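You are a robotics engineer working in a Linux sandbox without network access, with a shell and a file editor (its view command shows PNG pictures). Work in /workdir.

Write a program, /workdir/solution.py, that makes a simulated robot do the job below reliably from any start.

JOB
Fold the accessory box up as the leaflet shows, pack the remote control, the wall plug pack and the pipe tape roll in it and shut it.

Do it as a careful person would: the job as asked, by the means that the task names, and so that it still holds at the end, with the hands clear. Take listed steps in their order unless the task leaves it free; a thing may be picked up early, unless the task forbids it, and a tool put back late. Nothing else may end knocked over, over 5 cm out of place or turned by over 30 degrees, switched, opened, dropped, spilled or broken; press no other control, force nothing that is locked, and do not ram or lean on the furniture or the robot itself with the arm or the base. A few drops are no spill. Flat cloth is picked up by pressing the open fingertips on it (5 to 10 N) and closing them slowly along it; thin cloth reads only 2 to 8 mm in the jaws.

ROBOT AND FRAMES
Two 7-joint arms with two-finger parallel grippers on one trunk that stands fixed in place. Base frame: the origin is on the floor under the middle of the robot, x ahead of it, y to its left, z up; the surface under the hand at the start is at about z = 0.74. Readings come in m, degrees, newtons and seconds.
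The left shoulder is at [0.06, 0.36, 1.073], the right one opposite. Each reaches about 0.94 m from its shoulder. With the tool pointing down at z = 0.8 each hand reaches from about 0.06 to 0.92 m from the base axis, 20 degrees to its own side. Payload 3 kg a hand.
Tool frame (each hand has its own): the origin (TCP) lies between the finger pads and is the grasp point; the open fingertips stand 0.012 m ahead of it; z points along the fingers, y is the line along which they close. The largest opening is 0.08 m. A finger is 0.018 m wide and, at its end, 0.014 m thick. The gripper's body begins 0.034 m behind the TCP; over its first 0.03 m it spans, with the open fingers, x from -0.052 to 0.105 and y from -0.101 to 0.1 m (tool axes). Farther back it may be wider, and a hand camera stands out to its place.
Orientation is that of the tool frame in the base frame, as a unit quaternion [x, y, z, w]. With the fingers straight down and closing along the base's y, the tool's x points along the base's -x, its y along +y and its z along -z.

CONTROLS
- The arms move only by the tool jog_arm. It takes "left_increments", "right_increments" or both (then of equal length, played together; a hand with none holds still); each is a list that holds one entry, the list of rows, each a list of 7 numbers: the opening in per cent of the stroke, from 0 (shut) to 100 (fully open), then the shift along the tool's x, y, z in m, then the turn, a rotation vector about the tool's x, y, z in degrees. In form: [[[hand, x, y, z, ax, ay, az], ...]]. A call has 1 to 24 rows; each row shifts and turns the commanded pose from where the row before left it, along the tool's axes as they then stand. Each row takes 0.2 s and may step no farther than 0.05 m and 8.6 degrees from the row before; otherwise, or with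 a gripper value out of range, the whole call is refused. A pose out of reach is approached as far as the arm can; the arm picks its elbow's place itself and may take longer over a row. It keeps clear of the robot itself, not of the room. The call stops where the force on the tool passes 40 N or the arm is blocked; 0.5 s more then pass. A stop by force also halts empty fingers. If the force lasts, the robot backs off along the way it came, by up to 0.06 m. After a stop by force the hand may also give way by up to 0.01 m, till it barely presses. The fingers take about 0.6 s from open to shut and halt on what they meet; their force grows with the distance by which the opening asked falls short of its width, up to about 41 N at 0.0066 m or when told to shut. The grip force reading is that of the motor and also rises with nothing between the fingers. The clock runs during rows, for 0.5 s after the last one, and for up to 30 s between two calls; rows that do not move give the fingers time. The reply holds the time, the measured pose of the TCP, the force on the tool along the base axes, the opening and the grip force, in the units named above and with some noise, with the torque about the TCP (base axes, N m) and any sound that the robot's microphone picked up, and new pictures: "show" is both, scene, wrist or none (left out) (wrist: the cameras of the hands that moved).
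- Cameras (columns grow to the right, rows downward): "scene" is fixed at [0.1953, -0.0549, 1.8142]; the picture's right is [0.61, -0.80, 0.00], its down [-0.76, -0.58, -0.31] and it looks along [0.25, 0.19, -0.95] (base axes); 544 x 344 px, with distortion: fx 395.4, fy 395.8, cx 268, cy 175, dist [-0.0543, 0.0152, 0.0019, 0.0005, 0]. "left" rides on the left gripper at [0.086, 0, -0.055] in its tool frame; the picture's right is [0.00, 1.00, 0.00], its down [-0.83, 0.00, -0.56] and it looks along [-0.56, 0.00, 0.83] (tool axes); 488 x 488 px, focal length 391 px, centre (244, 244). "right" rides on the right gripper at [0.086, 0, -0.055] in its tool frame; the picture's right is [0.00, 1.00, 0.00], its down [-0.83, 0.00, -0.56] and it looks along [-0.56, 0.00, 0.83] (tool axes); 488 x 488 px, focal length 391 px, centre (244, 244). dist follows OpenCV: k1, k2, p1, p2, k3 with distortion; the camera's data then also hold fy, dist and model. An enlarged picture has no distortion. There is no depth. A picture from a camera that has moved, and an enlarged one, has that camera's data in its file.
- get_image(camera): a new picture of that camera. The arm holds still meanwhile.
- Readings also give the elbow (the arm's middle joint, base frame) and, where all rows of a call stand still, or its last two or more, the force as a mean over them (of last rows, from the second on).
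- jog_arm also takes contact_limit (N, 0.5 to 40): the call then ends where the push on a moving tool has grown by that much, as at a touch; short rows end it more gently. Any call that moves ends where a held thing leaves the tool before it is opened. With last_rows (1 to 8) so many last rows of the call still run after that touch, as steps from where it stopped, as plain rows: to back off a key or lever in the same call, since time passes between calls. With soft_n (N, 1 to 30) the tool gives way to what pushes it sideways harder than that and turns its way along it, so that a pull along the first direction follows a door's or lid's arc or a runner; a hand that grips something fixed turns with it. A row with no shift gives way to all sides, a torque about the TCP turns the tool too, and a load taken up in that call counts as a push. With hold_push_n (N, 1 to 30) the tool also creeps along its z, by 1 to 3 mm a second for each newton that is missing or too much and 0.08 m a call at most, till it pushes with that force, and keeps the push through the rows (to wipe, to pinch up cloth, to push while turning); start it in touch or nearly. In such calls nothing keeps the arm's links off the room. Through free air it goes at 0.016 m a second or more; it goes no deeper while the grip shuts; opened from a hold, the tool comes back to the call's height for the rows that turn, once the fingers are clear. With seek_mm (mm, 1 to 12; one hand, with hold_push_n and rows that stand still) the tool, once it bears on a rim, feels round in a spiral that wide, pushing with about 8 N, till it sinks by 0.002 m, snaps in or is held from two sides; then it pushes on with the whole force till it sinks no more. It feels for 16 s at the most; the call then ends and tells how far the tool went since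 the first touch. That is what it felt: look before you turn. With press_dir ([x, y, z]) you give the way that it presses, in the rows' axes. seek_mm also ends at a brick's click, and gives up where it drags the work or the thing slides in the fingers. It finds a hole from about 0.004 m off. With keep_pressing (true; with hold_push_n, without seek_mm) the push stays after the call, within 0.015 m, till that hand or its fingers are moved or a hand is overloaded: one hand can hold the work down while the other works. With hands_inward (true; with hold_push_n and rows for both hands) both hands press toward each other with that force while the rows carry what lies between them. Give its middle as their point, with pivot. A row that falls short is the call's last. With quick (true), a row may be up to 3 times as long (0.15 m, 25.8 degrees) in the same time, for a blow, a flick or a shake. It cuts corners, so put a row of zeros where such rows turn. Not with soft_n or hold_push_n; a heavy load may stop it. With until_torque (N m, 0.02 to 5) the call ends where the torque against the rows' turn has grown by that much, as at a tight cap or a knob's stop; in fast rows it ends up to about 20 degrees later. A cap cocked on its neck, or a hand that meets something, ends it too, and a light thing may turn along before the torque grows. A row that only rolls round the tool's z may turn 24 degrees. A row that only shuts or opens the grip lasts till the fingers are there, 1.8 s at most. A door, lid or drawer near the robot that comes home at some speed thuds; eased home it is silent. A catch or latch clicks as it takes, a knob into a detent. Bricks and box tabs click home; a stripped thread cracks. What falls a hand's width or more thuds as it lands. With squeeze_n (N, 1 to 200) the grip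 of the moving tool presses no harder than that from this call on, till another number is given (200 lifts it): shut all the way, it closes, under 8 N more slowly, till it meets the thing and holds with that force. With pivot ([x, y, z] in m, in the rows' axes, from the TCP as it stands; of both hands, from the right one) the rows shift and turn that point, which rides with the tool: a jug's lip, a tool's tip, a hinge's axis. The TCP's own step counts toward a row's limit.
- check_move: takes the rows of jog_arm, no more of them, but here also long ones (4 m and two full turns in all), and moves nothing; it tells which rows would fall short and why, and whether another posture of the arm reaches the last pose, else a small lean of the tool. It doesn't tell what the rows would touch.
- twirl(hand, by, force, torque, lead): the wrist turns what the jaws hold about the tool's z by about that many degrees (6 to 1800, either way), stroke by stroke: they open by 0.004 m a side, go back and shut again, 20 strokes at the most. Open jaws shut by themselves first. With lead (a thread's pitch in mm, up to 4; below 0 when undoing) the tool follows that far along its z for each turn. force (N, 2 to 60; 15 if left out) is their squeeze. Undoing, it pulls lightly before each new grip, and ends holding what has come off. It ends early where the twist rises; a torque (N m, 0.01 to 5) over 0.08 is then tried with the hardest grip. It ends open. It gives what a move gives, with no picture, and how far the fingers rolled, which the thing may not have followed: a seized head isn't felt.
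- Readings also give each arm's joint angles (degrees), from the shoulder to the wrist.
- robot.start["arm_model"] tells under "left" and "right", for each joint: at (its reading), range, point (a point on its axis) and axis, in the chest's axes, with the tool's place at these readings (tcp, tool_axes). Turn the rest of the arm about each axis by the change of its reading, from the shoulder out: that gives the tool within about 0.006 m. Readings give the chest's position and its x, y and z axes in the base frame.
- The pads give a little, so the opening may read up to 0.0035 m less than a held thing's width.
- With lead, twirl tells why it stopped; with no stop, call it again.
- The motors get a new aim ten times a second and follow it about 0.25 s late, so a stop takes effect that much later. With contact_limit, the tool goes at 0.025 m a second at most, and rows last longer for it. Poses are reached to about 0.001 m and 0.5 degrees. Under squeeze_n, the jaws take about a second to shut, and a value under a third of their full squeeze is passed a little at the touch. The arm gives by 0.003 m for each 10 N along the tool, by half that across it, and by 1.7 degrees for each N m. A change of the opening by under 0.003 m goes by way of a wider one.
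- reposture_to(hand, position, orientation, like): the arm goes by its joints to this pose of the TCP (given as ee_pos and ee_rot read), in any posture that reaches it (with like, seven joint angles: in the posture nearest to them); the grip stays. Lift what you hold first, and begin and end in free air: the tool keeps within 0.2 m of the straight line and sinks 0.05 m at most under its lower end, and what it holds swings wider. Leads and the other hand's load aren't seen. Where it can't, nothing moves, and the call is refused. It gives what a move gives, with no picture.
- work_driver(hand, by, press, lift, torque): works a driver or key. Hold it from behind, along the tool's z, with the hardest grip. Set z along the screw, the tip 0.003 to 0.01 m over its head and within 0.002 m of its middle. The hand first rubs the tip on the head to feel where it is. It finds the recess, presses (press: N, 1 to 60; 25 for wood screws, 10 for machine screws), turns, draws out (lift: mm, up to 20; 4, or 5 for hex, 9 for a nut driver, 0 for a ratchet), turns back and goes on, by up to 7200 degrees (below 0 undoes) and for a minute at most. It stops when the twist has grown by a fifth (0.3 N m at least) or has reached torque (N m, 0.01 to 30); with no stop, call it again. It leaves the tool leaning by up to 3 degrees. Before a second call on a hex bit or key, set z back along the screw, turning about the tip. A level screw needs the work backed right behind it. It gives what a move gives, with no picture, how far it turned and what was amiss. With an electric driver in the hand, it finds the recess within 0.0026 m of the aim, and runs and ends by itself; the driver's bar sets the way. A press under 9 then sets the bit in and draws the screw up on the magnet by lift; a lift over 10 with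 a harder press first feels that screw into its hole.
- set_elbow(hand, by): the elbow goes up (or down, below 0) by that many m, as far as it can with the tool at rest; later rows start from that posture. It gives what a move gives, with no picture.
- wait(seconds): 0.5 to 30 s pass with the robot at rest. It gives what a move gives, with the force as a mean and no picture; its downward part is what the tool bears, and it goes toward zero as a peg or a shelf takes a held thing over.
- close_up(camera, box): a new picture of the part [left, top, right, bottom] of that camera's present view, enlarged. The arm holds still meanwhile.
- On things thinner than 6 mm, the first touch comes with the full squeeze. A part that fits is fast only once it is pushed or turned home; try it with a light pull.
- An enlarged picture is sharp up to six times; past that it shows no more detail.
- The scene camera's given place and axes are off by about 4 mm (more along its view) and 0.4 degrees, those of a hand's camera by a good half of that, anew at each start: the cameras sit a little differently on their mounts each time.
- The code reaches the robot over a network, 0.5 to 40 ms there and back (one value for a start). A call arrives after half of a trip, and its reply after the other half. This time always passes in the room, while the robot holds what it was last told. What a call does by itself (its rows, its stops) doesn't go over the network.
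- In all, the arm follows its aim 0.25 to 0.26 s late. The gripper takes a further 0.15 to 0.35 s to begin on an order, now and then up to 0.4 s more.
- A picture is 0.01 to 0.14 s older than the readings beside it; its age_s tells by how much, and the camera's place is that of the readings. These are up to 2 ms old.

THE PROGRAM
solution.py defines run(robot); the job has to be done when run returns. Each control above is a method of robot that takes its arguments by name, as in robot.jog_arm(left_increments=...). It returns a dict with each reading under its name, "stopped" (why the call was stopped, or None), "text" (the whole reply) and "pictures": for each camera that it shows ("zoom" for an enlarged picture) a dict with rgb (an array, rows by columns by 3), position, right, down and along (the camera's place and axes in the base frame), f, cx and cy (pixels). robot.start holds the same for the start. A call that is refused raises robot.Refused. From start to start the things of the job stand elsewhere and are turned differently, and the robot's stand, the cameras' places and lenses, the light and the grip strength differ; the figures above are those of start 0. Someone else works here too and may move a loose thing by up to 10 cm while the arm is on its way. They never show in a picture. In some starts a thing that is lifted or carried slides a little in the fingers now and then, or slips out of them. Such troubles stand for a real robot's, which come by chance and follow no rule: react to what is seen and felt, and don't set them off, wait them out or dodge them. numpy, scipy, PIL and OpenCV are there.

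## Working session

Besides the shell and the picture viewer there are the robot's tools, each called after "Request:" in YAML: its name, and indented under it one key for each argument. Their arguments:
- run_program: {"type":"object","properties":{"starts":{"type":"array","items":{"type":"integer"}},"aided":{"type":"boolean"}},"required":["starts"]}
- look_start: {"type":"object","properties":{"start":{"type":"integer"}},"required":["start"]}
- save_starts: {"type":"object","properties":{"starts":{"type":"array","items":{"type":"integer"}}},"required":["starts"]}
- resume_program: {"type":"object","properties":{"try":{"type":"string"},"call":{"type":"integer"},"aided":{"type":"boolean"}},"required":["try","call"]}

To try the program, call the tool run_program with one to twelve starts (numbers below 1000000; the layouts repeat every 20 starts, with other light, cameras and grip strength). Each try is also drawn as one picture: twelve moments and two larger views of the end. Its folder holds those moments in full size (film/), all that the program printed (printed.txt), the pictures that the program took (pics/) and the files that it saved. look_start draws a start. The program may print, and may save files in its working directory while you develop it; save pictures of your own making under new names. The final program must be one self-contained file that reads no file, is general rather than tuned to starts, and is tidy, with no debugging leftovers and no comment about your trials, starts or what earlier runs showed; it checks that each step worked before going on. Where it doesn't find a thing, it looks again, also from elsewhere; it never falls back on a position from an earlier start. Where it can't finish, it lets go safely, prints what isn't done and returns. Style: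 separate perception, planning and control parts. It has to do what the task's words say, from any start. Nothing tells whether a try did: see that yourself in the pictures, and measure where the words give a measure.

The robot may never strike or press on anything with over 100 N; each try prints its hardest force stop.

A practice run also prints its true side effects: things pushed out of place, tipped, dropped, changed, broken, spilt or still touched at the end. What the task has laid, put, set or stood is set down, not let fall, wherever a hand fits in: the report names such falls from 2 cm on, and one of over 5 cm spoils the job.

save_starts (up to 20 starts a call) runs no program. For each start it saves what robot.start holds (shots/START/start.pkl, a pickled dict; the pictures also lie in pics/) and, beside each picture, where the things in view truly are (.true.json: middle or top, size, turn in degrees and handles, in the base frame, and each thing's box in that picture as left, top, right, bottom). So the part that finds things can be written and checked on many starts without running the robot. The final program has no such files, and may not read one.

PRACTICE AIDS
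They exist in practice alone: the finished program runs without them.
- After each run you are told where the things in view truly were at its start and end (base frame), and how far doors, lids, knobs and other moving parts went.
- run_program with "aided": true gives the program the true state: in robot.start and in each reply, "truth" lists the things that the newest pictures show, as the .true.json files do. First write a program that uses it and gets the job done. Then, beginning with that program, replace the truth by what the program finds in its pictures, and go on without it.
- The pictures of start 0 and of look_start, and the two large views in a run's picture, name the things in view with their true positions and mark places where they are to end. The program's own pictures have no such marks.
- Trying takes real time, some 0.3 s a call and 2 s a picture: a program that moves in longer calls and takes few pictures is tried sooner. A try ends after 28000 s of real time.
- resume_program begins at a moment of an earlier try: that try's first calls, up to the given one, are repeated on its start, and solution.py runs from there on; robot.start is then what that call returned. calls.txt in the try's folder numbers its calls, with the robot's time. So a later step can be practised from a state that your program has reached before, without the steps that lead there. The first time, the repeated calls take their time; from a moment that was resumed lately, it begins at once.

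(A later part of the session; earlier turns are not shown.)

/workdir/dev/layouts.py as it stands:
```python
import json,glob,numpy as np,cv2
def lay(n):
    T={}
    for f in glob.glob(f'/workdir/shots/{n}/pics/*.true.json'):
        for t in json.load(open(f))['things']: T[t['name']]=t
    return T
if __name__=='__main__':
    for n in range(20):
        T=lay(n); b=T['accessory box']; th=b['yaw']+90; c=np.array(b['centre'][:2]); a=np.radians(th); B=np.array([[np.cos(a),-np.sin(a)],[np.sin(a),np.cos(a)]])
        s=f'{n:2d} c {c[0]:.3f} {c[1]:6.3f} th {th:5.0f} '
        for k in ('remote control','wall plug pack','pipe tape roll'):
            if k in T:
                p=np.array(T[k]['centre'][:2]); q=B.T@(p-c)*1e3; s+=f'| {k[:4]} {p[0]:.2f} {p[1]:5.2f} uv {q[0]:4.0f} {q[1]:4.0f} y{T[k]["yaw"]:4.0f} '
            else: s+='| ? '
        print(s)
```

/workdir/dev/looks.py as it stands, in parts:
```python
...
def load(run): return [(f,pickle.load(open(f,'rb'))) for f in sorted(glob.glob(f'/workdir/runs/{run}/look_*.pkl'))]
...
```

```bash
cd /workdir/dev; python - <<'E'
import pickle, cv2, numpy as np
ims=[]
for n in (329,334):
    d=pickle.load(open(f'../runs/047_start82/look_{n}.pkl','rb'))
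    p=d['reply']['pictures']
    sc=p['scene']['rgb']; sc=cv2.resize(sc,None,fx=488/344,fy=488/344)
    ims.append(np.hstack([sc,p['left']['rgb'],p['right']['rgb']]))
cv2.imwrite('/workdir/pics/m.png',np.vstack(ims)[...,::-1])
E
grep -c . ../runs/047_start82/calls.txt; sed -n 305,312p ../runs/047_start82/calls.txt | cut -c1-200; cat x_inject.py 2>/dev/null | head -40; ls; sed -n 1,200p fake.py
```

```text
574
305 640.1 s jog_arm
306 641.0 s jog_arm
307 641.7 s jog_arm
308 645.4 s jog_arm
309 646.1 s jog_arm
310 647.1 s jog_arm
311 648.0 s jog_arm
312 653.3 s jog_arm


# ---- DEV: fault injection ----
INJ = {'n': 0}
_squeeze, _roll = Job.squeeze_side_wall, Job.roll_inner_wall


def inj_squeeze(self, side):
    if side == self.first_side and not INJ.get('a'):
        INJ['a'] = 1
        if type(self.arms.robot).__name__ != 'Fake':
            _squeeze(self, side)
        raise Failed('INJECTED after squeeze')
    return _squeeze(self, side)


def inj_roll(self, side, way):
    if side != self.first_side and not INJ.get('b'):
        INJ['b'] = 1
        self.go({side: way}, 60)
        raise Failed('INJECTED in roll')
    return _roll(self, side, way)


Job.squeeze_side_wall, Job.roll_inner_wall = inj_squeeze, inj_roll
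all1.py
arms.py
crops.py
e1.py
e10.py
e11.py
e12.py
e13.py
e14.py
e15.py
e16.py
e17.py
e2.py
e3.py
e4.py
e5.py
e6.py
e7.py
e8.py
e9.py
ev.py
ev2.py
ev3.py
ev4.py
ev5.py
fake.py
kin.py
last.sh
layouts.py
lg.sh
lib0.py
looks.py
mk.sh
mont.py
opt.py
pics
post.py
rect.py
sol_046_logbuild.py
src
src_039
src_041
src_042
src_043
src_044
src_045
src_046
src_047
st.py
t.py
t2.py
x.py
x_inject.py
"""Offline stand-in for the robot: two compliant floating hands, creased card, kinematic arms for clearance checks."""
import numpy as np, mujoco, pickle, cv2, copy
from scipy.spatial.transform import Rotation as Rot
from scipy.spatial import ConvexHull
from arms import Arm,gap,CN
from layouts import lay
H=('left','right'); TZ=0.74
def rect(u0,u1,v0,v1): return [(u0,v0),(u1,v0),(u1,v1),(u0,v1)]
PAN={}  # name: parent, hinge point, axis, polygon, crease length
PAN['base']=(None,(0,0),None,rect(-61.5,61.5,-103.3,103.3),0)
PAN['front wall']=('base',(-61.5,0),(0,1,0),rect(-123.5,-61.5,-100.5,100.5),200)
PAN['back wall']=('base',(61.5,0),(0,-1,0),rect(61.5,124,-100.5,100.5),200)
PAN['lid']=('back wall',(124,0),(0,-1,0),rect(124,244.5,-92.5,92.5),185)
PAN['tuck flap']=('lid',(244.3,0),(0,-1,0),[(244.5,-87),(283,-87),(296,-80),(301,-66),(301,66),(296,80),(283,87),(244.5,87)],174)
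for n,s in (('left',1),('right',-1)):
    m=lambda P,k=1:[(k*u,s*v) for u,v in P]
    ear=[(64.5,100.5),(122,100.5),(120,132),(106,157),(67,157),(64.5,154)]
    PAN[n+' front ear']=('front wall',(-90,s*100.3),(s,0,0),m(ear,-1),57)
    PAN[n+' back ear']=('back wall',(90,s*100.3),(s,0,0),m(ear),57)
    PAN[n+' outer wall']=('base',(0,s*103.3),(s,0,0),m(rect(-62.5,62.5,103.3,166.5)),123)
    PAN[n+' wall top']=(n+' outer wall',(0,s*166.5),(s,0,0),m(rect(-58.5,58.5,166.5,172.5)),117)
    PAN[n+' inner wall']=(n+' wall top',(0,s*172.5),(s,0,0),m(rect(-57.5,57.5,172.5,233.5)),117)
    PAN[n+' lid wing']=('lid',(180,s*92.5),(s,0,0),m([(128,92.5),(140,118),(158,135),(178,146),(219,146),(238,92.5)]),110)
ITEMS={'remote control':(.044,.135,.018,.09),'wall plug pack':(.07,.045,.022,.05),'pipe tape roll':(.05,.05,.025,.03)}
FOOT=[.68]; FEET=[.745,.81,.695,.775,.745,.77,.755,.70,.74,.68,.74,.875,.70,.805,.815,.765,.68,.75,.80,.68]
def f(a): return ' '.join('%.5f'%x for x in a)
def build(c,th,items,edge,mu):
    meshes=[]
    def body(n,o):
        par,hp,ax,poly,L=PAN[n]; P=(np.array(poly)-hp)/1e3; pos=(np.array(hp)-o)/1e3
        if len(P)==4: g=f'<geom name="{n}" class="card" type="box" pos="{f(P.mean(0))} 0" size="{f(np.ptp(P,axis=0)/2)} .0014"/>'
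        else:
            meshes.append(f'<mesh name="{n}" vertex="{" ".join(f([x,y,z]) for x,y in P for z in (-.0014,.0014))}"/>'); g=f'<geom name="{n}" class="card" type="mesh" mesh="{n}"/>'
        if n=='tuck flap': g+=f'<geom name="tuck pad" class="card" density="1" type="box" pos=".028 0 0" size=".027 .066 .00142"/>'
        kids=''.join(body(k,np.array(hp)) for k,v in PAN.items() if v[0]==n)
        if par is None: return f'<body name="base" pos="{c[0]} {c[1]} {TZ+.0014}" euler="0 0 {th}"><freejoint name="base"/>{g}{kids}</body>'
        return f'<body name="{n}" pos="{f(pos)} 0"><joint name="{n}" axis="{f(ax)}" stiffness="{1.15*L/200}" damping="{.01*L/200}" frictionloss="{.018*L/200}" solreffriction=".004 1" solimpfriction=".9999 .9999 .001" armature="2e-5"/>{g}{kids}</body>'
    B=body('base',np.zeros(2)); hands='';act='';eq=''
    for h in H:
        fg=''
        for k,s in (('a',1),('b',-1)):
            fg+=f'<body name="{h}{k}" gravcomp="1"><joint name="{h}{k}" type="slide" axis="0 {s} 0" range="0 .04" damping="60" armature=".3"/><geom name="{h} tip {k}" class="hand" pos="0 {s*.007} -.011" size=".009 .007 .023"/><geom name="{h} finger {k}" class="hand" pos="0 {s*.0135} -.02" size=".0082 .0125 .014"/></body>'
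            act+=f'<position name="{h}{k}" joint="{h}{k}" kp="12000" forcerange="-41 41"/>'
        eq+=f'<joint joint1="{h}a" joint2="{h}b" solref=".005 1"/>'
        hands+=f'''<body name="{h}" gravcomp="1"><inertial pos="0 0 0" mass="1.5" diaginertia=".02 .02 .02"/>'''+''.join(f'<joint name="{h}{i}" type="slide" axis="{f(np.eye(3)[i])}" stiffness="2200" damping="110"/>' for i in range(3))+f'''<joint name="{h}r" type="ball" stiffness="34" damping="1.6"/>
        <geom name="{h} body" class="hand" pos="0 0 -.067" size=".021 .101 .033"/><geom name="{h} block" class="hand" pos="-.035 0 -.063" size=".017 .016 .02"/>
        <geom name="{h} camera" class="hand" pos=".086 0 -.058" size=".016 .014 .016"/><geom name="{h} stalk" class="hand" pos=".05 0 -.07" size=".03 .006 .006"/>
        <geom name="{h} wrist" class="hand" type="cylinder" pos="0 0 -.17" size=".046 .07"/>{fg}</body>'''
    it=''
    for n,(p,yaw) in items.items():
        a,b,z,m=ITEMS[n]; g=f'type="cylinder" size="{a/2} {z/2}"' if 'roll' in n else f'type="box" size="{a/2} {b/2} {z/2}"'
        it+=f'<body name="{n}" pos="{p[0]} {p[1]} {TZ+z/2}" euler="0 0 {yaw}"><freejoint name="{n}"/><geom name="{n}" {g} mass="{m}" condim="4"/></body>'
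    return f'''<mujoco><option timestep="0.002" integrator="implicitfast" cone="elliptic" impratio="40" tolerance="1e-6" noslip_iterations="0"/>
    <default><geom friction="{mu} .002 .0001" solref=".005 1" solimp=".97 .995 .0005"/><default class="card"><geom density="160"/></default><default class="hand"><geom type="box" mass=".02" condim="4"/></default></default>
    <asset>{''.join(meshes)}</asset><worldbody><geom name="table" type="box" pos="{edge+.35} 0 {TZ-.02}" size=".35 .65 .02"/><geom name="plate" type="box" pos="0 0 {TZ-.02}" size=".165 .5 .02"/>
    <geom name="leaflet" type="box" pos="{FOOT[0]+.141*.342} 0 {TZ+.141*.94}" euler="0 20 0" size=".002 .26 .141"/>{B}{hands}{it}</worldbody><equality>{eq}</equality><actuator>{act}</actuator></mujoco>'''
TRAY={'front wall':(90,60),'back wall':(85,74),**{a+b:90 for a in('left','right') for b in(' front ear',' back ear',' outer wall',' wall top',' inner wall')}}
class Refused(Exception): pass
class Fake:
    Refused=Refused; tag=''
    def __init__(s,n=1,mu=0.45,back=31.,pose=None,edge=None,items=True,folds=None):
        T=lay(n); b=T['accessory box']; c=b['centre']; th=b['yaw']+90; a=np.radians(th)
        FOOT[0]=FEET[n%20]
        s.edge=edge or c[0]-max(123.5*np.cos(a)+100*abs(np.sin(a)),106*np.cos(a)+157*abs(np.sin(a)),56*np.cos(a)+234*abs(np.sin(a)))/1e3-.015
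        if pose: c,th=pose[:2],pose[2]
        s.items={k:(T[k]['centre'],T[k]['yaw']) for k in ITEMS} if items else {}
        s.m=m=mujoco.MjModel.from_xml_string(build(c,th,s.items,s.edge,mu)); s.d=d=mujoco.MjData(m); s.back=np.radians(back)
        S=pickle.load(open(f'/workdir/shots/{n}/start.pkl','rb')); s.S=S; s.arm={h:Arm(h) for h in H}; s.q={h:np.radians(S[h+'_joint angles']) for h in H}
        s.names=[k for k in PAN if k!='base']; s.qa=np.array([m.joint(k).qposadr[0] for k in s.names]); s.ji=np.array([m.joint(k).id for k in s.names])
        s.L=np.array([PAN[k][4]/200 for k in s.names]); s.worked=np.zeros(len(s.L)); s.lock=np.zeros(len(s.L),bool)
        for k,v in (folds or {}).items():
            v,rest=v if isinstance(v,tuple) else (v,v)
            i=s.names.index(k); d.qpos[s.qa[i]]=np.radians(v); m.qpos_spring[s.qa[i]]=np.radians(rest); s.worked[i]=abs(np.radians(rest))/.56
        s.cmd={};s.ha={};s.want={};s.aim={}
        for h in H:
            s.ha[h]=m.joint(h+'0').qposadr[0]; s.cmd[h]=(np.array(S[h+'_ee_pos']),Rot.from_quat(S[h+'_ee_rot'])); s.put(h); s.want[h]=s.aim[h]=.04
            for k in 'ab': d.joint(h+k).qpos=.04; d.actuator(h+k).ctrl=.04
        s.track=[];s.near={};s.frames=[];s.calls=0;s.worst={};s.touch={};s.hardest=0; mujoco.mj_forward(m,d); s.watch(); s.sound=None; s.start=s.reply(); s.start['arm_model']=S['arm_model']; s.start['pictures']=S['pictures']
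    def put(s,h,q=None):
        p,R=s.cmd[h]; a=s.ha[h]; s.d.qpos[a:a+7]=s.m.qpos_spring[a:a+7]=np.r_[p,np.roll(R.as_quat(),1)]
    def pose(s,h): a=s.ha[h]; return s.d.qpos[a:a+3].copy(),Rot.from_quat(np.roll(s.d.qpos[a+3:a+7],-1))
    def force(s,h):
        mujoco.mj_rnePostConstraint(s.m,s.d); return sum(s.d.body(h+k).cfrc_ext[3:] for k in ('','a','b')).copy()
    def tick(s,poses):
        m,d=s.m,s.d
        for h,(p,qw) in poses.items(): m.qpos_spring[s.ha[h]:s.ha[h]+7]=np.r_[p,qw]
        for h in H:
            s.aim[h]+=np.clip(s.want[h]-s.aim[h],-.0007,.0007)
            for k in 'ab': d.actuator(h+k).ctrl=s.aim[h]
        mujoco.mj_step(m,d,5)
        q=d.qpos[s.qa]; q0=m.qpos_spring[s.qa]; s.worked=np.maximum(s.worked,np.abs(q)); A=np.degrees(s.worked)
        y=np.radians(np.interp(A,(15,41,57,92,180),(15,27,33,47,90))); q0=np.clip(q0,q-y,q+y)
        q0=q0+(np.clip(q0,q-.87*y,q+.87*y)-q0)*.004
        m.qpos_spring[s.qa]=np.where(s.lock,np.pi/2,q0); m.jnt_stiffness[s.ji]=np.where(s.lock,3,np.interp(A,(15,40,92),(.30,.24,.20))*s.L/y)
    def watch(s):
        m,d=s.m,s.d
        for n in H:
            i=[s.names.index(n+k) for k in (' outer wall',' wall top',' inner wall')]; a=np.degrees(d.qpos[s.qa[i]])
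            if a[0]>84 and a.sum()>267.5 and not s.lock[i[0]]: s.lock[i]=True; s.sound='click'
            a,b=sorted((m.geom(c.geom1).name,m.geom(c.geom2).name))
            hand=lambda n:n.split()[-1] in('body','block','camera','stalk','wrist')
            fing=lambda n:n.split()[-1] in 'ab'
            if hand(a) or hand(b) or (fing(a) and fing(b) and a[0]!=b[0]) or 'leaflet' in (a,b) and 'table' not in (a,b): s.touch.setdefault((s.tag,a,b),round(d.time,1))
    def arms(s,ev=None):
        s.track.append((s.tag,ev,{h:(s.cmd[h][0].copy(),s.cmd[h][1].as_matrix()) for h in H}))
        w=s.worst.setdefault(s.tag,{'gap':(9,),'lim':(99,),'low':(9,),'side':0,'miss':0}); C={}
        for h in H:
            p,R=s.cmd[h]; k=s.arm[h]; s.q[h],ok=k.ik(p,R.as_matrix(),s.q[h],margin=0.01); q=s.q[h]; C[h]=k.capsules(q); w['miss']+=not ok
            mg=np.degrees(np.minimum(q-k.lim[:,0],k.lim[:,1]-q)); w['lim']=min(w['lim'],(round(float(mg.min())),h[0]+str(mg.argmin()+1)))
            w['low']=min(w['low'],min((round(float(min(a[2],b[2])-r-TZ),3),h[0]+CN[i]) for i,(a,b,r) in enumerate(C[h]) if 2<i<10)); w['side']=max(w['side'],round(float(max(max(abs(a[1]),abs(b[1]))+r for a,b,r in C[h])),2))
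        if not hasattr(s,'hg'):
            s.hg=[s.m.geom(h+' '+k).id for h in H for k in ('body','block','camera','stalk','wrist')]; s.og=[s.m.geom(k).id for k in list(PAN)+['table','leaflet']]
        for a in s.hg:
            for b in s.og+[x for x in s.hg if x>a+4 and a<s.hg[5]<=x]:
                if s.m.geom_rbound[a]+s.m.geom_rbound[b]+.02<np.linalg.norm(s.d.geom_xpos[a]-s.d.geom_xpos[b]): continue
                x=mujoco.mj_geomDistance(s.m,s.d,a,b,.02,None)
                if x<.0199 and x!=0: k=(s.m.geom(a).name,s.m.geom(b).name); n=s.near.setdefault(s.tag,{}); n[k]=min(n.get(k,(99,)),(round(x*1e3),round(s.d.time,1)))
        lf=s.og[-1]
        for a in s.hg+s.og[:-2]:
            x=mujoco.mj_geomDistance(s.m,s.d,a,lf,.06,None)
            if x<.0599 and x!=0: s.leaf=getattr(s,'leaf',{}); s.leaf[s.tag]=min(s.leaf.get(s.tag,(99,)),(round(x*1e3),s.m.geom(a).name,round(s.d.time,1)))
        g=gap(C['left'],C['right']); w['gap']=min(w['gap'],(round(float(g[0]),3),g[1],g[2]))
    def rest(s,t):
        for i in range(int(t*100)): s.tick({})
        s.watch()
    def jog_arm(s,left_increments=None,right_increments=None,show=None,contact_limit=None,squeeze_n=None,quick=False,**kw):
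        rows={h:r[0] for h,r in (('left',left_increments),('right',right_increments)) if r is not None}; n={len(r) for r in rows.values()}; assert len(n)==1; n=n.pop(); assert 1<=n<=24
        for h,R in rows.items():
            for r in R: assert 0<=r[0]<=100 and np.linalg.norm(r[1:4])<=.05001 and (np.linalg.norm(r[4:])<=8.601 or abs(r[6])<=24 and np.hypot(r[4],r[5])<1e-3),r
            if squeeze_n:
                for k in 'ab': s.m.actuator(h+k).forcerange=[-min(41,squeeze_n),41]
        stopped=None; F0={h:s.force(h) for h in rows}; s.sound=None
        for i in range(n):
            T=20
            if contact_limit: T=max(T,int(max(np.linalg.norm(rows[h][i][1:4]) for h in rows)/.025*100))
            path={}
            for h in rows:
                r=rows[h][i]; p,R=s.cmd[h]; t=np.arange(1,T+1)[:,None]/T; s.want[h]=r[0]*.0004 if r[0]>0 else -.004
                path[h]=(p+t*R.apply(r[1:4]),R*Rot.from_rotvec(t*np.radians(r[4:])))
            Q={h:np.roll(path[h][1].as_quat(),1,axis=1) for h in rows}
            for j in range(T):
                s.tick({h:(path[h][0][j],Q[h][j]) for h in rows})
                if j%4==3:
                    for h in H:
                        F=s.force(h); s.hardest=max(s.hardest,np.linalg.norm(F))
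                        if np.linalg.norm(F)>40: stopped=f'force on the {h} tool passed its limit'
                        if contact_limit and h in rows and np.linalg.norm(F-F0[h])>contact_limit: stopped='touch'
                    if stopped: break
            for h in rows: s.cmd[h]=(path[h][0][j],path[h][1][j])
            s.watch(); s.arms()
            if stopped:
                if stopped!='touch': s.contacts()
                for h in H: s.cmd[h]=s.pose(h); s.m.qpos_spring[s.ha[h]:s.ha[h]+7]=s.d.qpos[s.ha[h]:s.ha[h]+7]
                break
            if i%3==2: s.snap()
        s.rest(.5); return s.reply(stopped,show)
    def reposture_to(s,hand,position,orientation,like=None):
        k=s.arm[hand]; R=Rot.from_quat(orientation); q,ok=k.ik(np.array(position),R.as_matrix(),np.radians(like) if like is not None else s.q[hand],n=200)
        if not ok: raise Refused('no posture')
        q0=s.q[hand].copy(); N=max(5,int(np.abs(q-q0).max()/.12))
        for i in range(1,N+1):
            s.q[hand]=q0+(q-q0)*i/N; p1,R1=k.fk(s.q[hand])[:2]; R1=Rot.from_matrix(R1); p0,R0=s.cmd[hand]; rv=(R0.inv()*R1).as_rotvec()
            for j in range(1,16): s.tick({hand:(p0+(p1-p0)*j/15,np.roll((R0*Rot.from_rotvec(rv*j/15)).as_quat(),1))})
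            s.cmd[hand]=(p1,R1); s.watch(); s.arms(); s.track.pop()
        s.cmd[hand]=(np.array(position),R); s.arms((hand,q.copy())); s.rest(.5); return s.reply()
    def contacts(s,least=3):
        out={}
        for i in range(s.d.ncon):
            c=s.d.contact[i]; F=np.zeros(6); mujoco.mj_contactForce(s.m,s.d,i,F)
            if F[0]>least/3: k=(s.m.geom(c.geom1).name,s.m.geom(c.geom2).name); out[k]=out.get(k,0)+F[0]
        print('CONTACTS',{k:round(v) for k,v in out.items() if v>least},{k:round(np.degrees(s.d.qpos[a])) for k,a in zip(s.names,s.qa) if abs(s.d.qpos[a])>.05})
    def wait(s,seconds): s.rest(seconds); return s.reply()
    def snap(s): s.frames.append((s.d.time,s.tag,s.d.qpos.copy(),dict(s.q)))
    def truth(s):
        b=s.d.body('base'); R=b.xmat.reshape(3,3); T=[{'name':'accessory box','centre':list(b.xpos.round(4)),'yaw':round(np.degrees(np.arctan2(R[1,0],R[0,0]))-90,1),'tilt':round(np.degrees(np.arccos(min(1,R[2,2]))))}]
        for k,a in zip(s.names,s.qa): T.append({'name':'accessory box '+k,'now':round(float(np.degrees(s.d.qpos[a])),1),'pivot':list(s.d.body(k).xpos),'axis':list(s.d.joint(k).xaxis)})
        for k in s.items:
            b=s.d.body(k); R=b.xmat.reshape(3,3); T.append({'name':k,'centre':list(b.xpos.round(4)),'yaw':round(np.degrees(np.arctan2(R[1,0],R[0,0])),1)})
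        return T
    def reply(s,stopped=None,show=None):
        s.calls+=1; s.snap(); r={'chest position':[0,0,1.073],'stopped':stopped,'text':str(getattr(s,'sound','')),'time':round(s.d.time,1),'truth':s.truth(),'pictures':{}}
        if getattr(s,'sound',None): r['sound']=s.sound
        for h in H:
            p,R=s.pose(h); r[h+'_ee_pos']=list(p); r[h+'_ee_rot']=list(R.as_quat()); r[h+'_ft_force']=list(s.force(h).round(1)); r[h+'_moment']=[0,0,0]
            r[h+'_gripper_width']=round(float(s.d.joint(h+'a').qpos[0]+s.d.joint(h+'b').qpos[0]),4); r[h+'_grip_force']=abs(float(s.d.actuator(h+'a').force[0])); r[h+'_joint angles']=list(np.degrees(s.q[h]).round(1))
        return r
    def report(s):
        for t,w in s.worst.items():
            print('%-14s'%t,'gap',*w['gap'],'lim',*w['lim'],'low',*w['low'],'side',w['side'],'MISS %d'%w['miss'] if w['miss'] else '','; '.join('%s/%s %d@%.0f'%(*k,*v) for k,v in sorted(s.near.get(t,{}).items(),key=lambda x:x[1])[:4] if v[0]<12))
        for k,t in s.touch.items(): print('TOUCH',t,k)
        for k,t in getattr(s,'leaf',{}).items(): print('LEAF',k,*t)
        print('calls',s.calls,'time',round(s.d.time),'hardest',round(s.hardest))
    def hulls(s):
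        if not hasattr(s,'_h'):
            m=s.m; s._h={}
                z=m.geom_size[g]
                if m.geom_type[g]==6: V=np.array([[x,y,w] for x in(-1,1) for y in(-1,1) for w in(-1,1)])*z
                elif m.geom_type[g]==5: V=np.array([[z[0]*np.cos(a),z[0]*np.sin(a),w*z[1]] for a in np.arange(10)*np.pi/5 for w in(-1,1)])
```

View /workdir/pics/m.png

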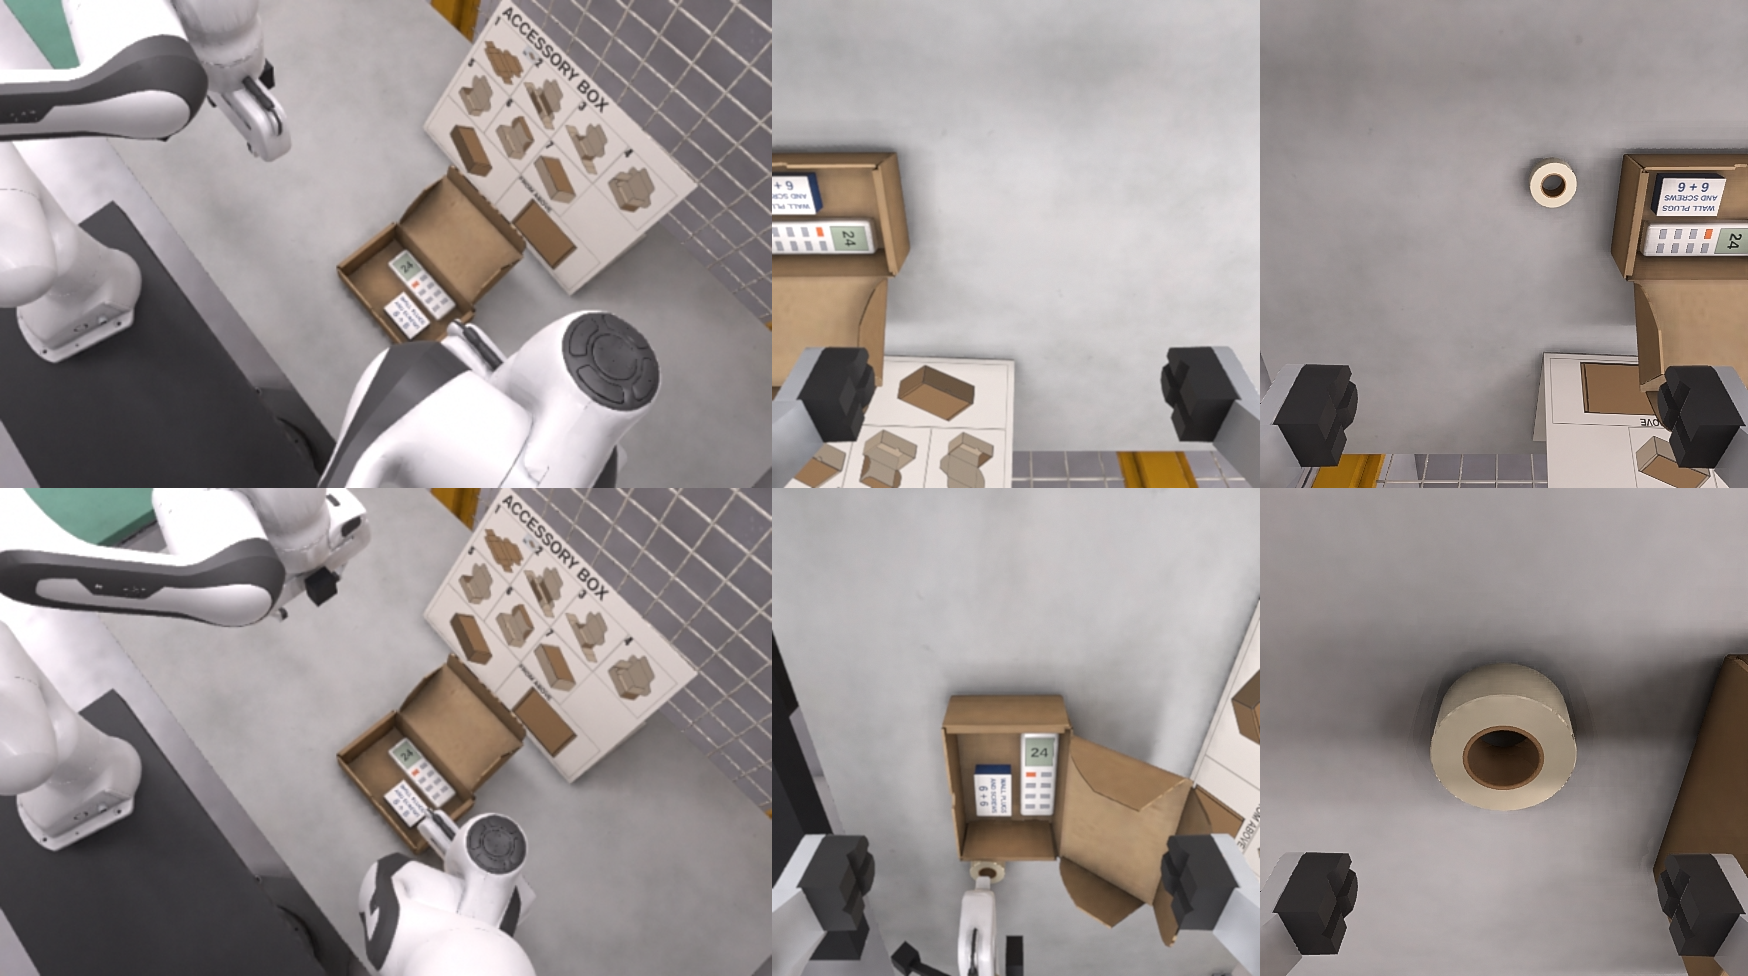

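```bash
cd /workdir/runs; for d in 0[34]*; do f=$d/log.txt; [ -f $f ] || f=$d/printed.txt; grep -H -E "left the tool" $f 2>/dev/null | grep -E "put_in_box|lay_aside|close_on|pack|carry" | grep -v '!!!' | sed -E 's/ q[-0-9,]+//g' | cut -c1-230; done; cd ../dev; cat t2.py; cat src/20_truth.py
```

```text
042_start31/log.txt: 16  53.6 lay_aside:7<raise_front_wall:5  | l [-47.6,305.1,40.6] F[-1,1,-1] o0.2 | r [9.0,-238.4,319.9] F[-1,1,0] o80.4 STOPPED stopped in row 3 (left hand): the held thing left the tool; the commanded pose is 
043_start34/log.txt:292 663.4 close_on:10<pick_up:13 rc[651,398,749]y-15 | l [186.1,399.5,39.4] F[0,0,0] o0.1 STOPPED stopped in row 1 (left hand): the held thing left the tool; the commanded pose is now the 
046_start68/log.txt:259 552.5 put_in_box:8<pack:2  | l [-4.0,243.5,79.2] F[-1,-1,0] o0.0 | r [10.3,-230.9,320.0] F[-1,-1,0] o79.9 STOPPED stopped in row 10 (left hand): the held thing left the tool; the commanded pose is now the
046_start70/log.txt:255 540.3 put_in_box:8<pack:2  | l [9.7,232.6,320.7] F[0,0,1] o80.0 | r [0.5,-218.5,84.5] F[0,1,1] o0.1 STOPPED stopped in row 9 (right hand): the held thing left the tool; the commanded pose is now the
047_start73/log.txt: 16  50.1 lay_aside:7<raise_front_wall:5  | r [277.5,-328.5,40.3] F[0,0,1] o0.0 STOPPED stopped in row 7 (right hand): the held thing left the tool; the commanded pose is now the
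047_start73/log.txt:279 608.0 put_in_box:8<pack:2  | l [9.2,229.5,320.6] F[-2,0,1] o80.2 | r [74.9,-267.9,71.8] F[-1,1,1] o0.1 STOPPED stopped in row 8 (right hand): the held thing left the tool; the commanded pose is now the
047_start73/log.txt:311 667.1 put_in_box:8<pack:2  | l [10.7,231.5,319.8] F[0,1,0] o80.2 | r [-31.1,-114.2,91.4] F[-1,3,0] o0.4 STOPPED stopped in row 13 (right hand): the held thing left the tool; the commanded pose is now th
047_start82/log.txt:308 645.4 put_in_box:8<pack:2  | l [10.2,232.4,319.9] F[1,1,-2] o80.2 | r [-33.3,-58.6,90.9] F[0,2,0] o0.0 STOPPED stopped in row 17 (right hand): the held thing left the tool; the commanded pose is now th
from t import *
g=load(open(sys.argv[2]).read()); r=Fake(int(sys.argv[1])); go(r,g['run'])
def dev_truth(reply):
    t = reply.get('truth') or []
    if isinstance(t, dict):
        t = t.get('things', t)
    return {x['name'].replace('accessory box ', '').replace('tuck flap', 'tuck').replace('lid wing', 'wing'): x for x in t}


def dev_box(T, table=0.74):
    b = T['accessory box']
    yaw = b['yaw'] + 90
    for name, extra in (('left outer wall', 0), ('right outer wall', 180), ('back wall', 90), ('front wall', -90)):
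        if name in T:
            yaw = np.degrees(np.arctan2(T[name]['axis'][1], T[name]['axis'][0])) + extra
            break
    return Frame([*b['centre'][:2], table], wrap(yaw))


class Eyes:
    """DEV stub: answers from the aided truth."""

    def calibrate(self, replies, box, folds, leeway):
        return box

    def find_box(self, replies, near, folds, free=()):
        T = dev_truth(replies[-1])
        return dev_box(T, near.origin[2]) if 'accessory box' in T else near, {**folds, **{k: T[k]['now'] for k in free if k in T}}

    def find_item(self, replies, name, near, reach=None):
        for reply in replies[::-1]:
            t = dev_truth(reply).get(name)
            if t:
                f = Frame([*t['centre'][:2], near.origin[2]], t['yaw'] if 'roll' not in name else 90)
                return f if reach is None or f.distance(near) < 1.2 * reach else None
```

```bash
cd /workdir/dev; for r in 047_start73 046_start68 046_start70; do echo == $r; grep -E "close_on|put_in_box|lay_aside|ITEM|FAIL" ../runs/$r/log.txt | sed -E 's/ q[-0-9,]+//g' | sed -E 's/\| l [^|]*o80\.[0-9] *//' | cut -c1-150 | grep -v -E "close_on:(3|4|6) " | tail -62; done
```

```text
== 047_start73
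!!! FAIL 279 ['put_in_box', 'go'] stopped in row 8 (right hand): the held thing left the tool; the commanded pose is now the measured 
290 ITEM wall plug pack like 0.36 None
292 628.8 pick_up:8<put_in_box:5  | r [238.9,-367.2,128.5] F[0,0,0] o80.0
293 629.7 pick_up:9<put_in_box:5  | r [239.9,-367.2,67.4] F[0,0,0] o80.0
294 630.6 pick_up:10<put_in_box:5 
294 ITEM wall plug pack like 0.57 None
295 633.6 pick_up:15<put_in_box:5 
296 634.7 pick_up:16<put_in_box:5  | r [239.6,-367.5,128.7] F[-1,0,0] o80.0
300 ITEM wall plug pack like 0.86 [ 0.627 -0.32   0.74 ]
303 654.5 pick_up:8<put_in_box:5  | r [166.6,-320.8,129.4] F[0,0,0] o80.0
304 655.4 pick_up:9<put_in_box:5  | r [166.8,-320.5,69.9] F[-1,0,0] o80.0
305 656.3 pick_up:10<put_in_box:5 
305 ITEM wall plug pack like 0.83 [ 0.627 -0.32   0.74 ]
306 659.0 close_on:3<pick_up:13  | r [167.0,-320.9,39.1] F[0,0,0] o80.0
307 660.7 close_on:4<pick_up:13  | r [166.5,-320.2,11.6] F[0,0,-1] o80.0
308 662.6 close_on:6<pick_up:13  | r [166.4,-320.1,11.6] F[0,0,0] o69.2
309 663.5 close_on:10<pick_up:13  | r [165.4,-321.3,24.8] F[0,0,-2] o69.2
310 664.2 close_on:10<pick_up:13  | r [165.6,-321.7,39.8] F[-2,0,-1] o69.2
311 667.1 put_in_box:8<pack:2  | r [-31.1,-114.2,91.4] F[-1,3,0] o0.4 STOPPED stopped in row 13 (right hand): the held thing left the tool; the comman
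!!! FAIL 311 ['put_in_box', 'go'] stopped in row 13 (right hand): the held thing left the tool; the commanded pose is now the measured
322 ITEM wall plug pack like 0.39 None
324 691.7 pick_up:8<put_in_box:5  | r [166.3,-320.8,129.6] F[0,0,-1] o80.2
325 692.6 pick_up:9<put_in_box:5  | r [167.0,-320.0,70.3] F[-1,0,1] o80.2
326 693.5 pick_up:10<put_in_box:5 
326 ITEM wall plug pack like 0.54 None
327 696.4 pick_up:15<put_in_box:5 
328 697.4 pick_up:16<put_in_box:5  | r [166.5,-321.0,130.1] F[0,0,1] o80.2
332 ITEM wall plug pack like 0.85 [ 0.466 -0.222  0.74 ]
335 718.2 pick_up:8<put_in_box:5  | r [5.1,-222.6,130.4] F[0,1,1] o80.2
336 719.1 pick_up:9<put_in_box:5  | r [5.5,-223.0,69.2] F[0,1,1] o80.2
337 720.0 pick_up:10<put_in_box:5  
337 ITEM wall plug pack like 0.82 [ 0.465 -0.221  0.74 ]
338 722.7 close_on:3<pick_up:13  | r [3.7,-222.2,36.9] F[-1,0,0] o80.2
339 724.4 close_on:4<pick_up:13  | r [5.0,-221.1,11.1] F[0,0,0] o80.2
340 726.5 close_on:6<pick_up:13  | r [5.0,-221.2,11.2] F[0,0,0] o69.2
341 727.4 close_on:10<pick_up:13  | r [4.8,-221.2,25.5] F[0,-1,-1] o69.2
342 728.1 close_on:10<pick_up:13  | r [4.8,-221.4,42.4] F[1,0,-2] o69.2
343 730.4 put_in_box:8<pack:2  | r [-34.9,-22.1,95.0] F[0,-1,0] o69.1
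344 731.4 put_in_box:8<pack:2 
345 732.4 put_in_box:9<pack:2 
346 734.9 put_in_box:11<pack:2  | r [-20.2,-28.2,45.3] F[0,0,0] o69.1
347 736.8 put_in_box:12<pack:2  | r [-20.5,-27.9,23.9] F[0,0,-1] o69.1
348 738.3 put_in_box:14<pack:2  | r [-21.2,-28.3,23.7] F[0,0,0] o74.9
349 741.0 put_in_box:15<pack:2  | r [-30.3,-201.0,129.8] F[0,0,0] o74.9
352 ITEM wall plug pack like 0.89 [ 0.44  -0.026  0.743]
352 ITEM pipe tape roll like 0.41 None
353 751.0 pick_up:8<put_in_box:5  | r [88.0,-344.0,128.5] F[0,0,-1] o80.2
354 751.9 pick_up:9<put_in_box:5  | r [86.6,-343.8,68.4] F[0,0,0] o80.2
355 752.8 pick_up:10<put_in_box:5  | r [86.0,-344.2,68.6] F[0,0,0] o80.2
355 ITEM pipe tape roll like 0.87 [ 0.552 -0.343  0.738]
356 753.7 close_on:3<pick_up:13  | r [88.3,-343.9,37.1] F[0,1,0] o80.2
357 755.2 close_on:4<pick_up:13  | r [90.4,-344.1,13.4] F[-1,0,0] o80.2
358 757.5 close_on:6<pick_up:13  | r [90.3,-344.1,13.3] F[0,0,0] o50.6
359 758.4 close_on:10<pick_up:13  | r [90.1,-344.1,27.7] F[1,0,-1] o50.6
360 759.1 close_on:10<pick_up:13  | r [90.6,-344.0,42.6] F[0,0,0] o50.6
361 762.7 put_in_box:8<pack:2  | r [-33.9,31.7,92.0] F[0,0,0] o50.6
362 763.6 put_in_box:9<pack:2  | r [-34.3,31.7,91.7] F[0,0,-1] o50.6
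363 766.1 put_in_box:11<pack:2  | r [-19.3,38.3,44.7] F[1,0,1] o50.6
364 767.8 put_in_box:12<pack:2  | r [-20.4,38.5,28.8] F[0,0,-1] o50.6
365 769.3 put_in_box:14<pack:2  | r [-20.4,38.7,28.9] F[0,0,0] o55.4
366 772.4 put_in_box:15<pack:2  | r [-29.5,-199.6,129.9] F[1,0,-2] o55.4
369 ITEM pipe tape roll like 0.89 [0.438 0.04  0.743]
== 046_start68
277 ITEM remote control like 0.91 [0.504 0.321 0.738]
278 591.9 close_on:3<pick_up:13  | l [44.1,320.4,36.3] F[0,0,0] o79.6 | r [10.5,-229.9,321.3] F[0,0,1] o79.9
279 593.7 close_on:4<pick_up:13  | l [44.3,321.3,6.2] F[0,1,1] o79.6 | r [10.8,-229.9,321.0] F[1,1,1] o79.9
280 596.0 close_on:6<pick_up:13  | l [44.3,321.2,6.2] F[0,0,0] o43.1
281 597.0 close_on:10<pick_up:13  | l [43.8,320.5,21.2] F[0,-1,-1] o43.1
282 597.7 close_on:10<pick_up:13  | l [43.7,321.2,37.0] F[1,0,-1] o43.1
283 601.0 put_in_box:8<pack:2  | l [-14.7,-1.4,91.3] F[0,-2,0] o43.1
284 602.0 put_in_box:9<pack:2 
285 604.1 put_in_box:11<pack:2  | l [-0.5,-1.0,43.2] F[1,-1,-1] o43.1
286 605.6 put_in_box:12<pack:2  | l [-0.2,0.4,29.1] F[0,0,-1] o43.1
287 607.0 put_in_box:14<pack:2  | l [-0.6,-0.2,29.0] F[0,0,0] o49.5
288 609.9 put_in_box:15<pack:2  | l [-29.2,198.8,129.8] F[0,0,1] o49.5
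291 ITEM remote control like 0.86 [0.461 0.002 0.743]
305 ITEM wall plug pack like 0.33 None
306 644.2 pick_up:8<put_in_box:3  | r [-134.1,-375.2,127.7] F[-1,1,0] o79.9
307 645.1 pick_up:9<put_in_box:3  | l [7.8,228.3,319.6] F[-1,-1,0] o79.7 | r [-134.6,-373.9,68.0] F[0,1,0] o79.9
308 646.0 pick_up:10<put_in_box:3 
308 ITEM wall plug pack like 0.87 [ 0.33  -0.373  0.738]
309 648.2 close_on:3<pick_up:13  | l [7.6,228.1,319.8] F[-1,1,0] o79.7 | r [-133.4,-373.3,35.9] F[0,-1,1] o79.9
310 650.0 close_on:4<pick_up:13  | l [8.0,228.1,319.7] F[0,0,0] o79.7 | r [-133.6,-374.6,8.3] F[0,0,0] o79.9
311 652.3 close_on:6<pick_up:13  | r [-134.0,-374.8,8.1] F[0,0,0] o44.3
312 653.2 close_on:10<pick_up:13  | r [-133.6,-374.2,22.0] F[1,0,1] o44.3
313 654.0 close_on:10<pick_up:13  | r [-133.3,-374.2,39.6] F[1,-1,0] o44.3
314 656.3 lay_aside:7<put_in_box:4  | r [24.6,-481.8,40.3] F[-1,1,-1] o44.3
315 657.3 lay_aside:8<put_in_box:4  | r [26.3,-481.4,23.1] F[1,0,0] o44.3
316 660.0 lay_aside:9<put_in_box:4  | r [26.2,-481.5,10.3] F[0,1,-1] o44.3
317 661.6 lay_aside:11<put_in_box:4  | r [26.3,-481.5,10.3] F[0,0,0] o79.7
318 662.7 lay_aside:12<put_in_box:4  | r [26.5,-480.5,127.9] F[0,0,0] o79.7
319 665.3 pick_up:8<put_in_box:5  | r [26.7,-481.7,129.9] F[-1,0,0] o79.7
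320 666.2 pick_up:9<put_in_box:5  | r [27.0,-482.3,71.4] F[0,1,0] o79.7
321 667.2 pick_up:10<put_in_box:5 
321 ITEM wall plug pack like 0.85 [ 0.489 -0.479  0.74 ]
322 669.7 close_on:3<pick_up:13  | l [7.7,228.0,319.8] F[0,0,0] o79.7 | r [25.5,-480.6,37.8] F[0,0,1] o79.7
323 671.4 close_on:4<pick_up:13  | r [25.6,-480.3,11.1] F[1,0,0] o79.7
324 673.6 close_on:6<pick_up:13  | r [25.6,-480.3,11.1] F[0,0,0] o69.0
325 674.5 close_on:10<pick_up:13  | r [25.8,-480.6,24.5] F[-1,0,-2] o69.0
326 675.2 close_on:10<pick_up:13  | r [25.5,-479.3,40.4] F[0,1,0] o69.0
327 679.0 put_in_box:8<pack:2  | r [-32.6,-22.8,91.3] F[-1,0,0] o69.0
328 679.9 put_in_box:9<pack:2 
329 682.3 put_in_box:11<pack:2  | r [-20.4,-26.4,44.1] F[0,1,0] o69.0
330 684.2 put_in_box:12<pack:2  | r [-19.9,-27.9,23.9] F[0,0,0] o69.0
331 685.8 put_in_box:14<pack:2  | r [-19.9,-27.9,24.0] F[0,0,0] o75.1
332 688.5 put_in_box:15<pack:2  | r [-27.9,-201.0,129.9] F[-1,0,-1] o75.1
334 ITEM wall plug pack like 0.89 [ 0.444 -0.028  0.743]
334 ITEM pipe tape roll like 0.43 None
335 696.7 pick_up:8<put_in_box:5  | r [61.3,-328.9,127.5] F[-1,0,0] o75.1
336 698.1 pick_up:9<put_in_box:5  | r [60.9,-328.5,65.4] F[0,1,1] o80.1
337 699.0 pick_up:10<put_in_box:5 
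337 ITEM pipe tape roll like 0.85 [ 0.526 -0.327  0.738]
338 700.0 close_on:3<pick_up:13  | r [62.7,-327.6,35.6] F[0,0,1] o80.1
339 701.5 close_on:4<pick_up:13  | r [62.2,-329.0,12.9] F[-1,-1,1] o80.1
340 703.7 close_on:6<pick_up:13  | r [62.2,-329.2,13.0] F[0,0,0] o49.3
341 704.6 close_on:10<pick_up:13  | r [62.6,-328.6,26.4] F[0,0,0] o49.3
342 705.3 close_on:10<pick_up:13  | r [61.8,-328.0,42.5] F[0,0,0] o49.3
343 708.7 put_in_box:8<pack:2  | r [-33.9,30.8,90.6] F[0,0,0] o49.1
344 709.6 put_in_box:9<pack:2 
345 711.8 put_in_box:11<pack:2  | r [-20.6,39.8,43.0] F[0,0,-1] o49.1
346 713.5 put_in_box:12<pack:2  | r [-20.4,38.8,27.7] F[0,-1,0] o49.1
347 715.0 put_in_box:14<pack:2  | r [-20.3,39.0,27.7] F[0,0,0] o54.7
348 718.2 put_in_box:15<pack:2  | r [-28.9,-198.4,127.7] F[0,0,0] o54.7
349 719.2 put_in_box:15<pack:2 
352 ITEM pipe tape roll like 0.89 [0.441 0.041 0.743]
== 046_start70
250 532.7 close_on:3<pick_up:13  | r [171.9,-329.2,38.3] F[0,0,1] o79.8
251 534.4 close_on:4<pick_up:13  | r [171.3,-329.6,10.5] F[0,-1,1] o79.8
252 536.5 close_on:6<pick_up:13  | r [171.2,-329.6,10.5] F[0,0,0] o69.2
253 537.4 close_on:10<pick_up:13  | r [170.9,-329.5,23.8] F[0,-1,-1] o69.2
254 538.2 close_on:10<pick_up:13  | r [170.7,-329.8,40.6] F[-1,-1,-1] o69.2
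255 540.3 put_in_box:8<pack:2  | r [0.5,-218.5,84.5] F[0,1,1] o0.1 STOPPED stopped in row 9 (right hand): the held thing left the tool; the commanded 
!!! FAIL 255 ['put_in_box', 'go'] stopped in row 9 (right hand): the held thing left the tool; the commanded pose is now the measured 
264 ITEM wall plug pack like 0.36 None
265 563.2 pick_up:8<put_in_box:5  | r [173.6,-329.5,129.3] F[-1,0,0] o79.9
266 564.2 pick_up:9<put_in_box:5  | r [173.5,-329.5,68.3] F[-1,0,-1] o79.9
267 565.1 pick_up:10<put_in_box:5 
267 ITEM wall plug pack like 0.67 [ 0.55  -0.277  0.74 ]
268 568.1 pick_up:15<put_in_box:5 
269 569.0 pick_up:16<put_in_box:5  | r [173.5,-330.0,128.6] F[0,0,0] o79.9
270 570.1 pick_up:8<put_in_box:5  | r [88.5,-275.7,129.5] F[0,0,-1] o79.9
271 571.0 pick_up:9<put_in_box:5  | r [88.3,-275.4,69.9] F[0,0,1] o79.9
272 572.0 pick_up:10<put_in_box:5  | r [88.6,-275.9,69.7] F[0,0,0] o79.9
272 ITEM wall plug pack like 0.83 [ 0.549 -0.275  0.74 ]
273 574.2 close_on:3<pick_up:13  | r [87.7,-274.3,37.8] F[1,0,0] o79.9
274 575.9 close_on:4<pick_up:13  | r [88.1,-274.1,10.2] F[-1,0,-1] o79.9
275 578.4 close_on:6<pick_up:13  | r [88.0,-274.2,10.3] F[0,0,0] o0.0
276 580.3 pick_up:15<put_in_box:5  | r [88.0,-274.2,10.3] F[0,0,0] o80.2
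277 581.4 pick_up:16<put_in_box:5  | r [86.7,-275.0,129.0] F[1,0,0] o80.2
278 582.2 pick_up:8<put_in_box:5  | r [87.7,-274.4,129.6] F[1,1,0] o80.2
279 583.2 pick_up:9<put_in_box:5  | r [87.6,-274.1,68.5] F[0,0,0] o80.2
280 584.1 pick_up:10<put_in_box:5 
280 ITEM wall plug pack like 0.83 [ 0.499 -0.309  0.74 ]
281 586.8 pick_up:15<put_in_box:5 
282 587.7 pick_up:16<put_in_box:5  | r [87.4,-274.7,128.2] F[0,-1,0] o80.2
283 588.7 pick_up:8<put_in_box:5  | r [37.2,-307.6,129.6] F[0,0,0] o80.2
284 589.6 pick_up:9<put_in_box:5  | r [37.3,-307.4,70.4] F[1,0,0] o80.2
285 590.5 pick_up:10<put_in_box:5 
285 ITEM wall plug pack like 0.81 [ 0.498 -0.309  0.74 ]
286 592.7 close_on:3<pick_up:13  | r [37.8,-307.3,38.6] F[1,0,0] o80.2
287 594.4 close_on:4<pick_up:13  | r [36.6,-307.4,10.7] F[0,0,0] o80.2
288 596.6 close_on:6<pick_up:13  | r [36.5,-307.3,10.7] F[0,0,0] o69.2
289 597.5 close_on:10<pick_up:13  | r [36.6,-307.7,24.4] F[0,-1,-1] o69.2
290 598.2 close_on:10<pick_up:13  | r [36.9,-307.2,40.6] F[0,1,0] o69.2
291 600.9 put_in_box:8<pack:2  | r [-35.1,-22.2,92.1] F[0,-1,0] o69.2
292 601.8 put_in_box:9<pack:2 
293 604.1 put_in_box:11<pack:2  | r [-19.8,-28.6,44.2] F[0,1,-1] o69.2
294 606.0 put_in_box:12<pack:2  | r [-20.5,-28.6,23.6] F[-1,0,-1] o69.2
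295 607.5 put_in_box:14<pack:2  | r [-20.4,-28.5,23.7] F[0,0,0] o75.2
296 610.2 put_in_box:15<pack:2  | r [-29.8,-200.5,130.0] F[1,0,0] o75.2
298 ITEM wall plug pack like 0.89 [ 0.441 -0.032  0.743]
298 ITEM pipe tape roll like 0.42 None
299 618.1 pick_up:8<put_in_box:5  | r [25.0,-385.4,129.5] F[1,-1,1] o75.2
300 619.0 pick_up:9<put_in_box:5  | r [24.7,-385.7,69.4] F[0,1,0] o80.0
301 620.0 pick_up:10<put_in_box:5  | r [24.7,-385.8,68.9] F[0,0,0] o80.0
301 ITEM pipe tape roll like 0.82 [ 0.486 -0.386  0.74 ]
302 620.8 close_on:3<pick_up:13  | r [24.1,-384.4,37.4] F[-1,0,0] o80.0
303 622.3 close_on:4<pick_up:13  | r [23.7,-384.5,13.9] F[0,0,0] o80.0
304 624.4 close_on:6<pick_up:13  | r [23.6,-384.6,13.9] F[0,0,0] o49.6
305 625.3 close_on:10<pick_up:13  | r [23.9,-384.6,28.6] F[0,0,0] o49.5
306 626.0 close_on:10<pick_up:13  | r [23.7,-384.7,44.4] F[0,-1,-1] o49.5
307 629.5 put_in_box:8<pack:2  | r [-34.7,30.6,91.8] F[0,0,0] o49.5
308 630.4 put_in_box:9<pack:2  | r [-34.5,30.2,92.0] F[0,0,-1] o49.5
309 632.8 put_in_box:11<pack:2  | r [-19.6,39.1,43.7] F[0,0,-1] o49.5
310 634.5 put_in_box:12<pack:2  | r [-19.9,39.1,27.8] F[1,0,-1] o49.5
311 636.0 put_in_box:14<pack:2  | r [-19.8,39.1,27.9] F[0,0,0] o54.5
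312 639.1 put_in_box:15<pack:2  | r [-29.8,-200.3,130.1] F[0,0,0] o54.5
315 ITEM pipe tape roll like 0.89 [0.441 0.036 0.743]
```

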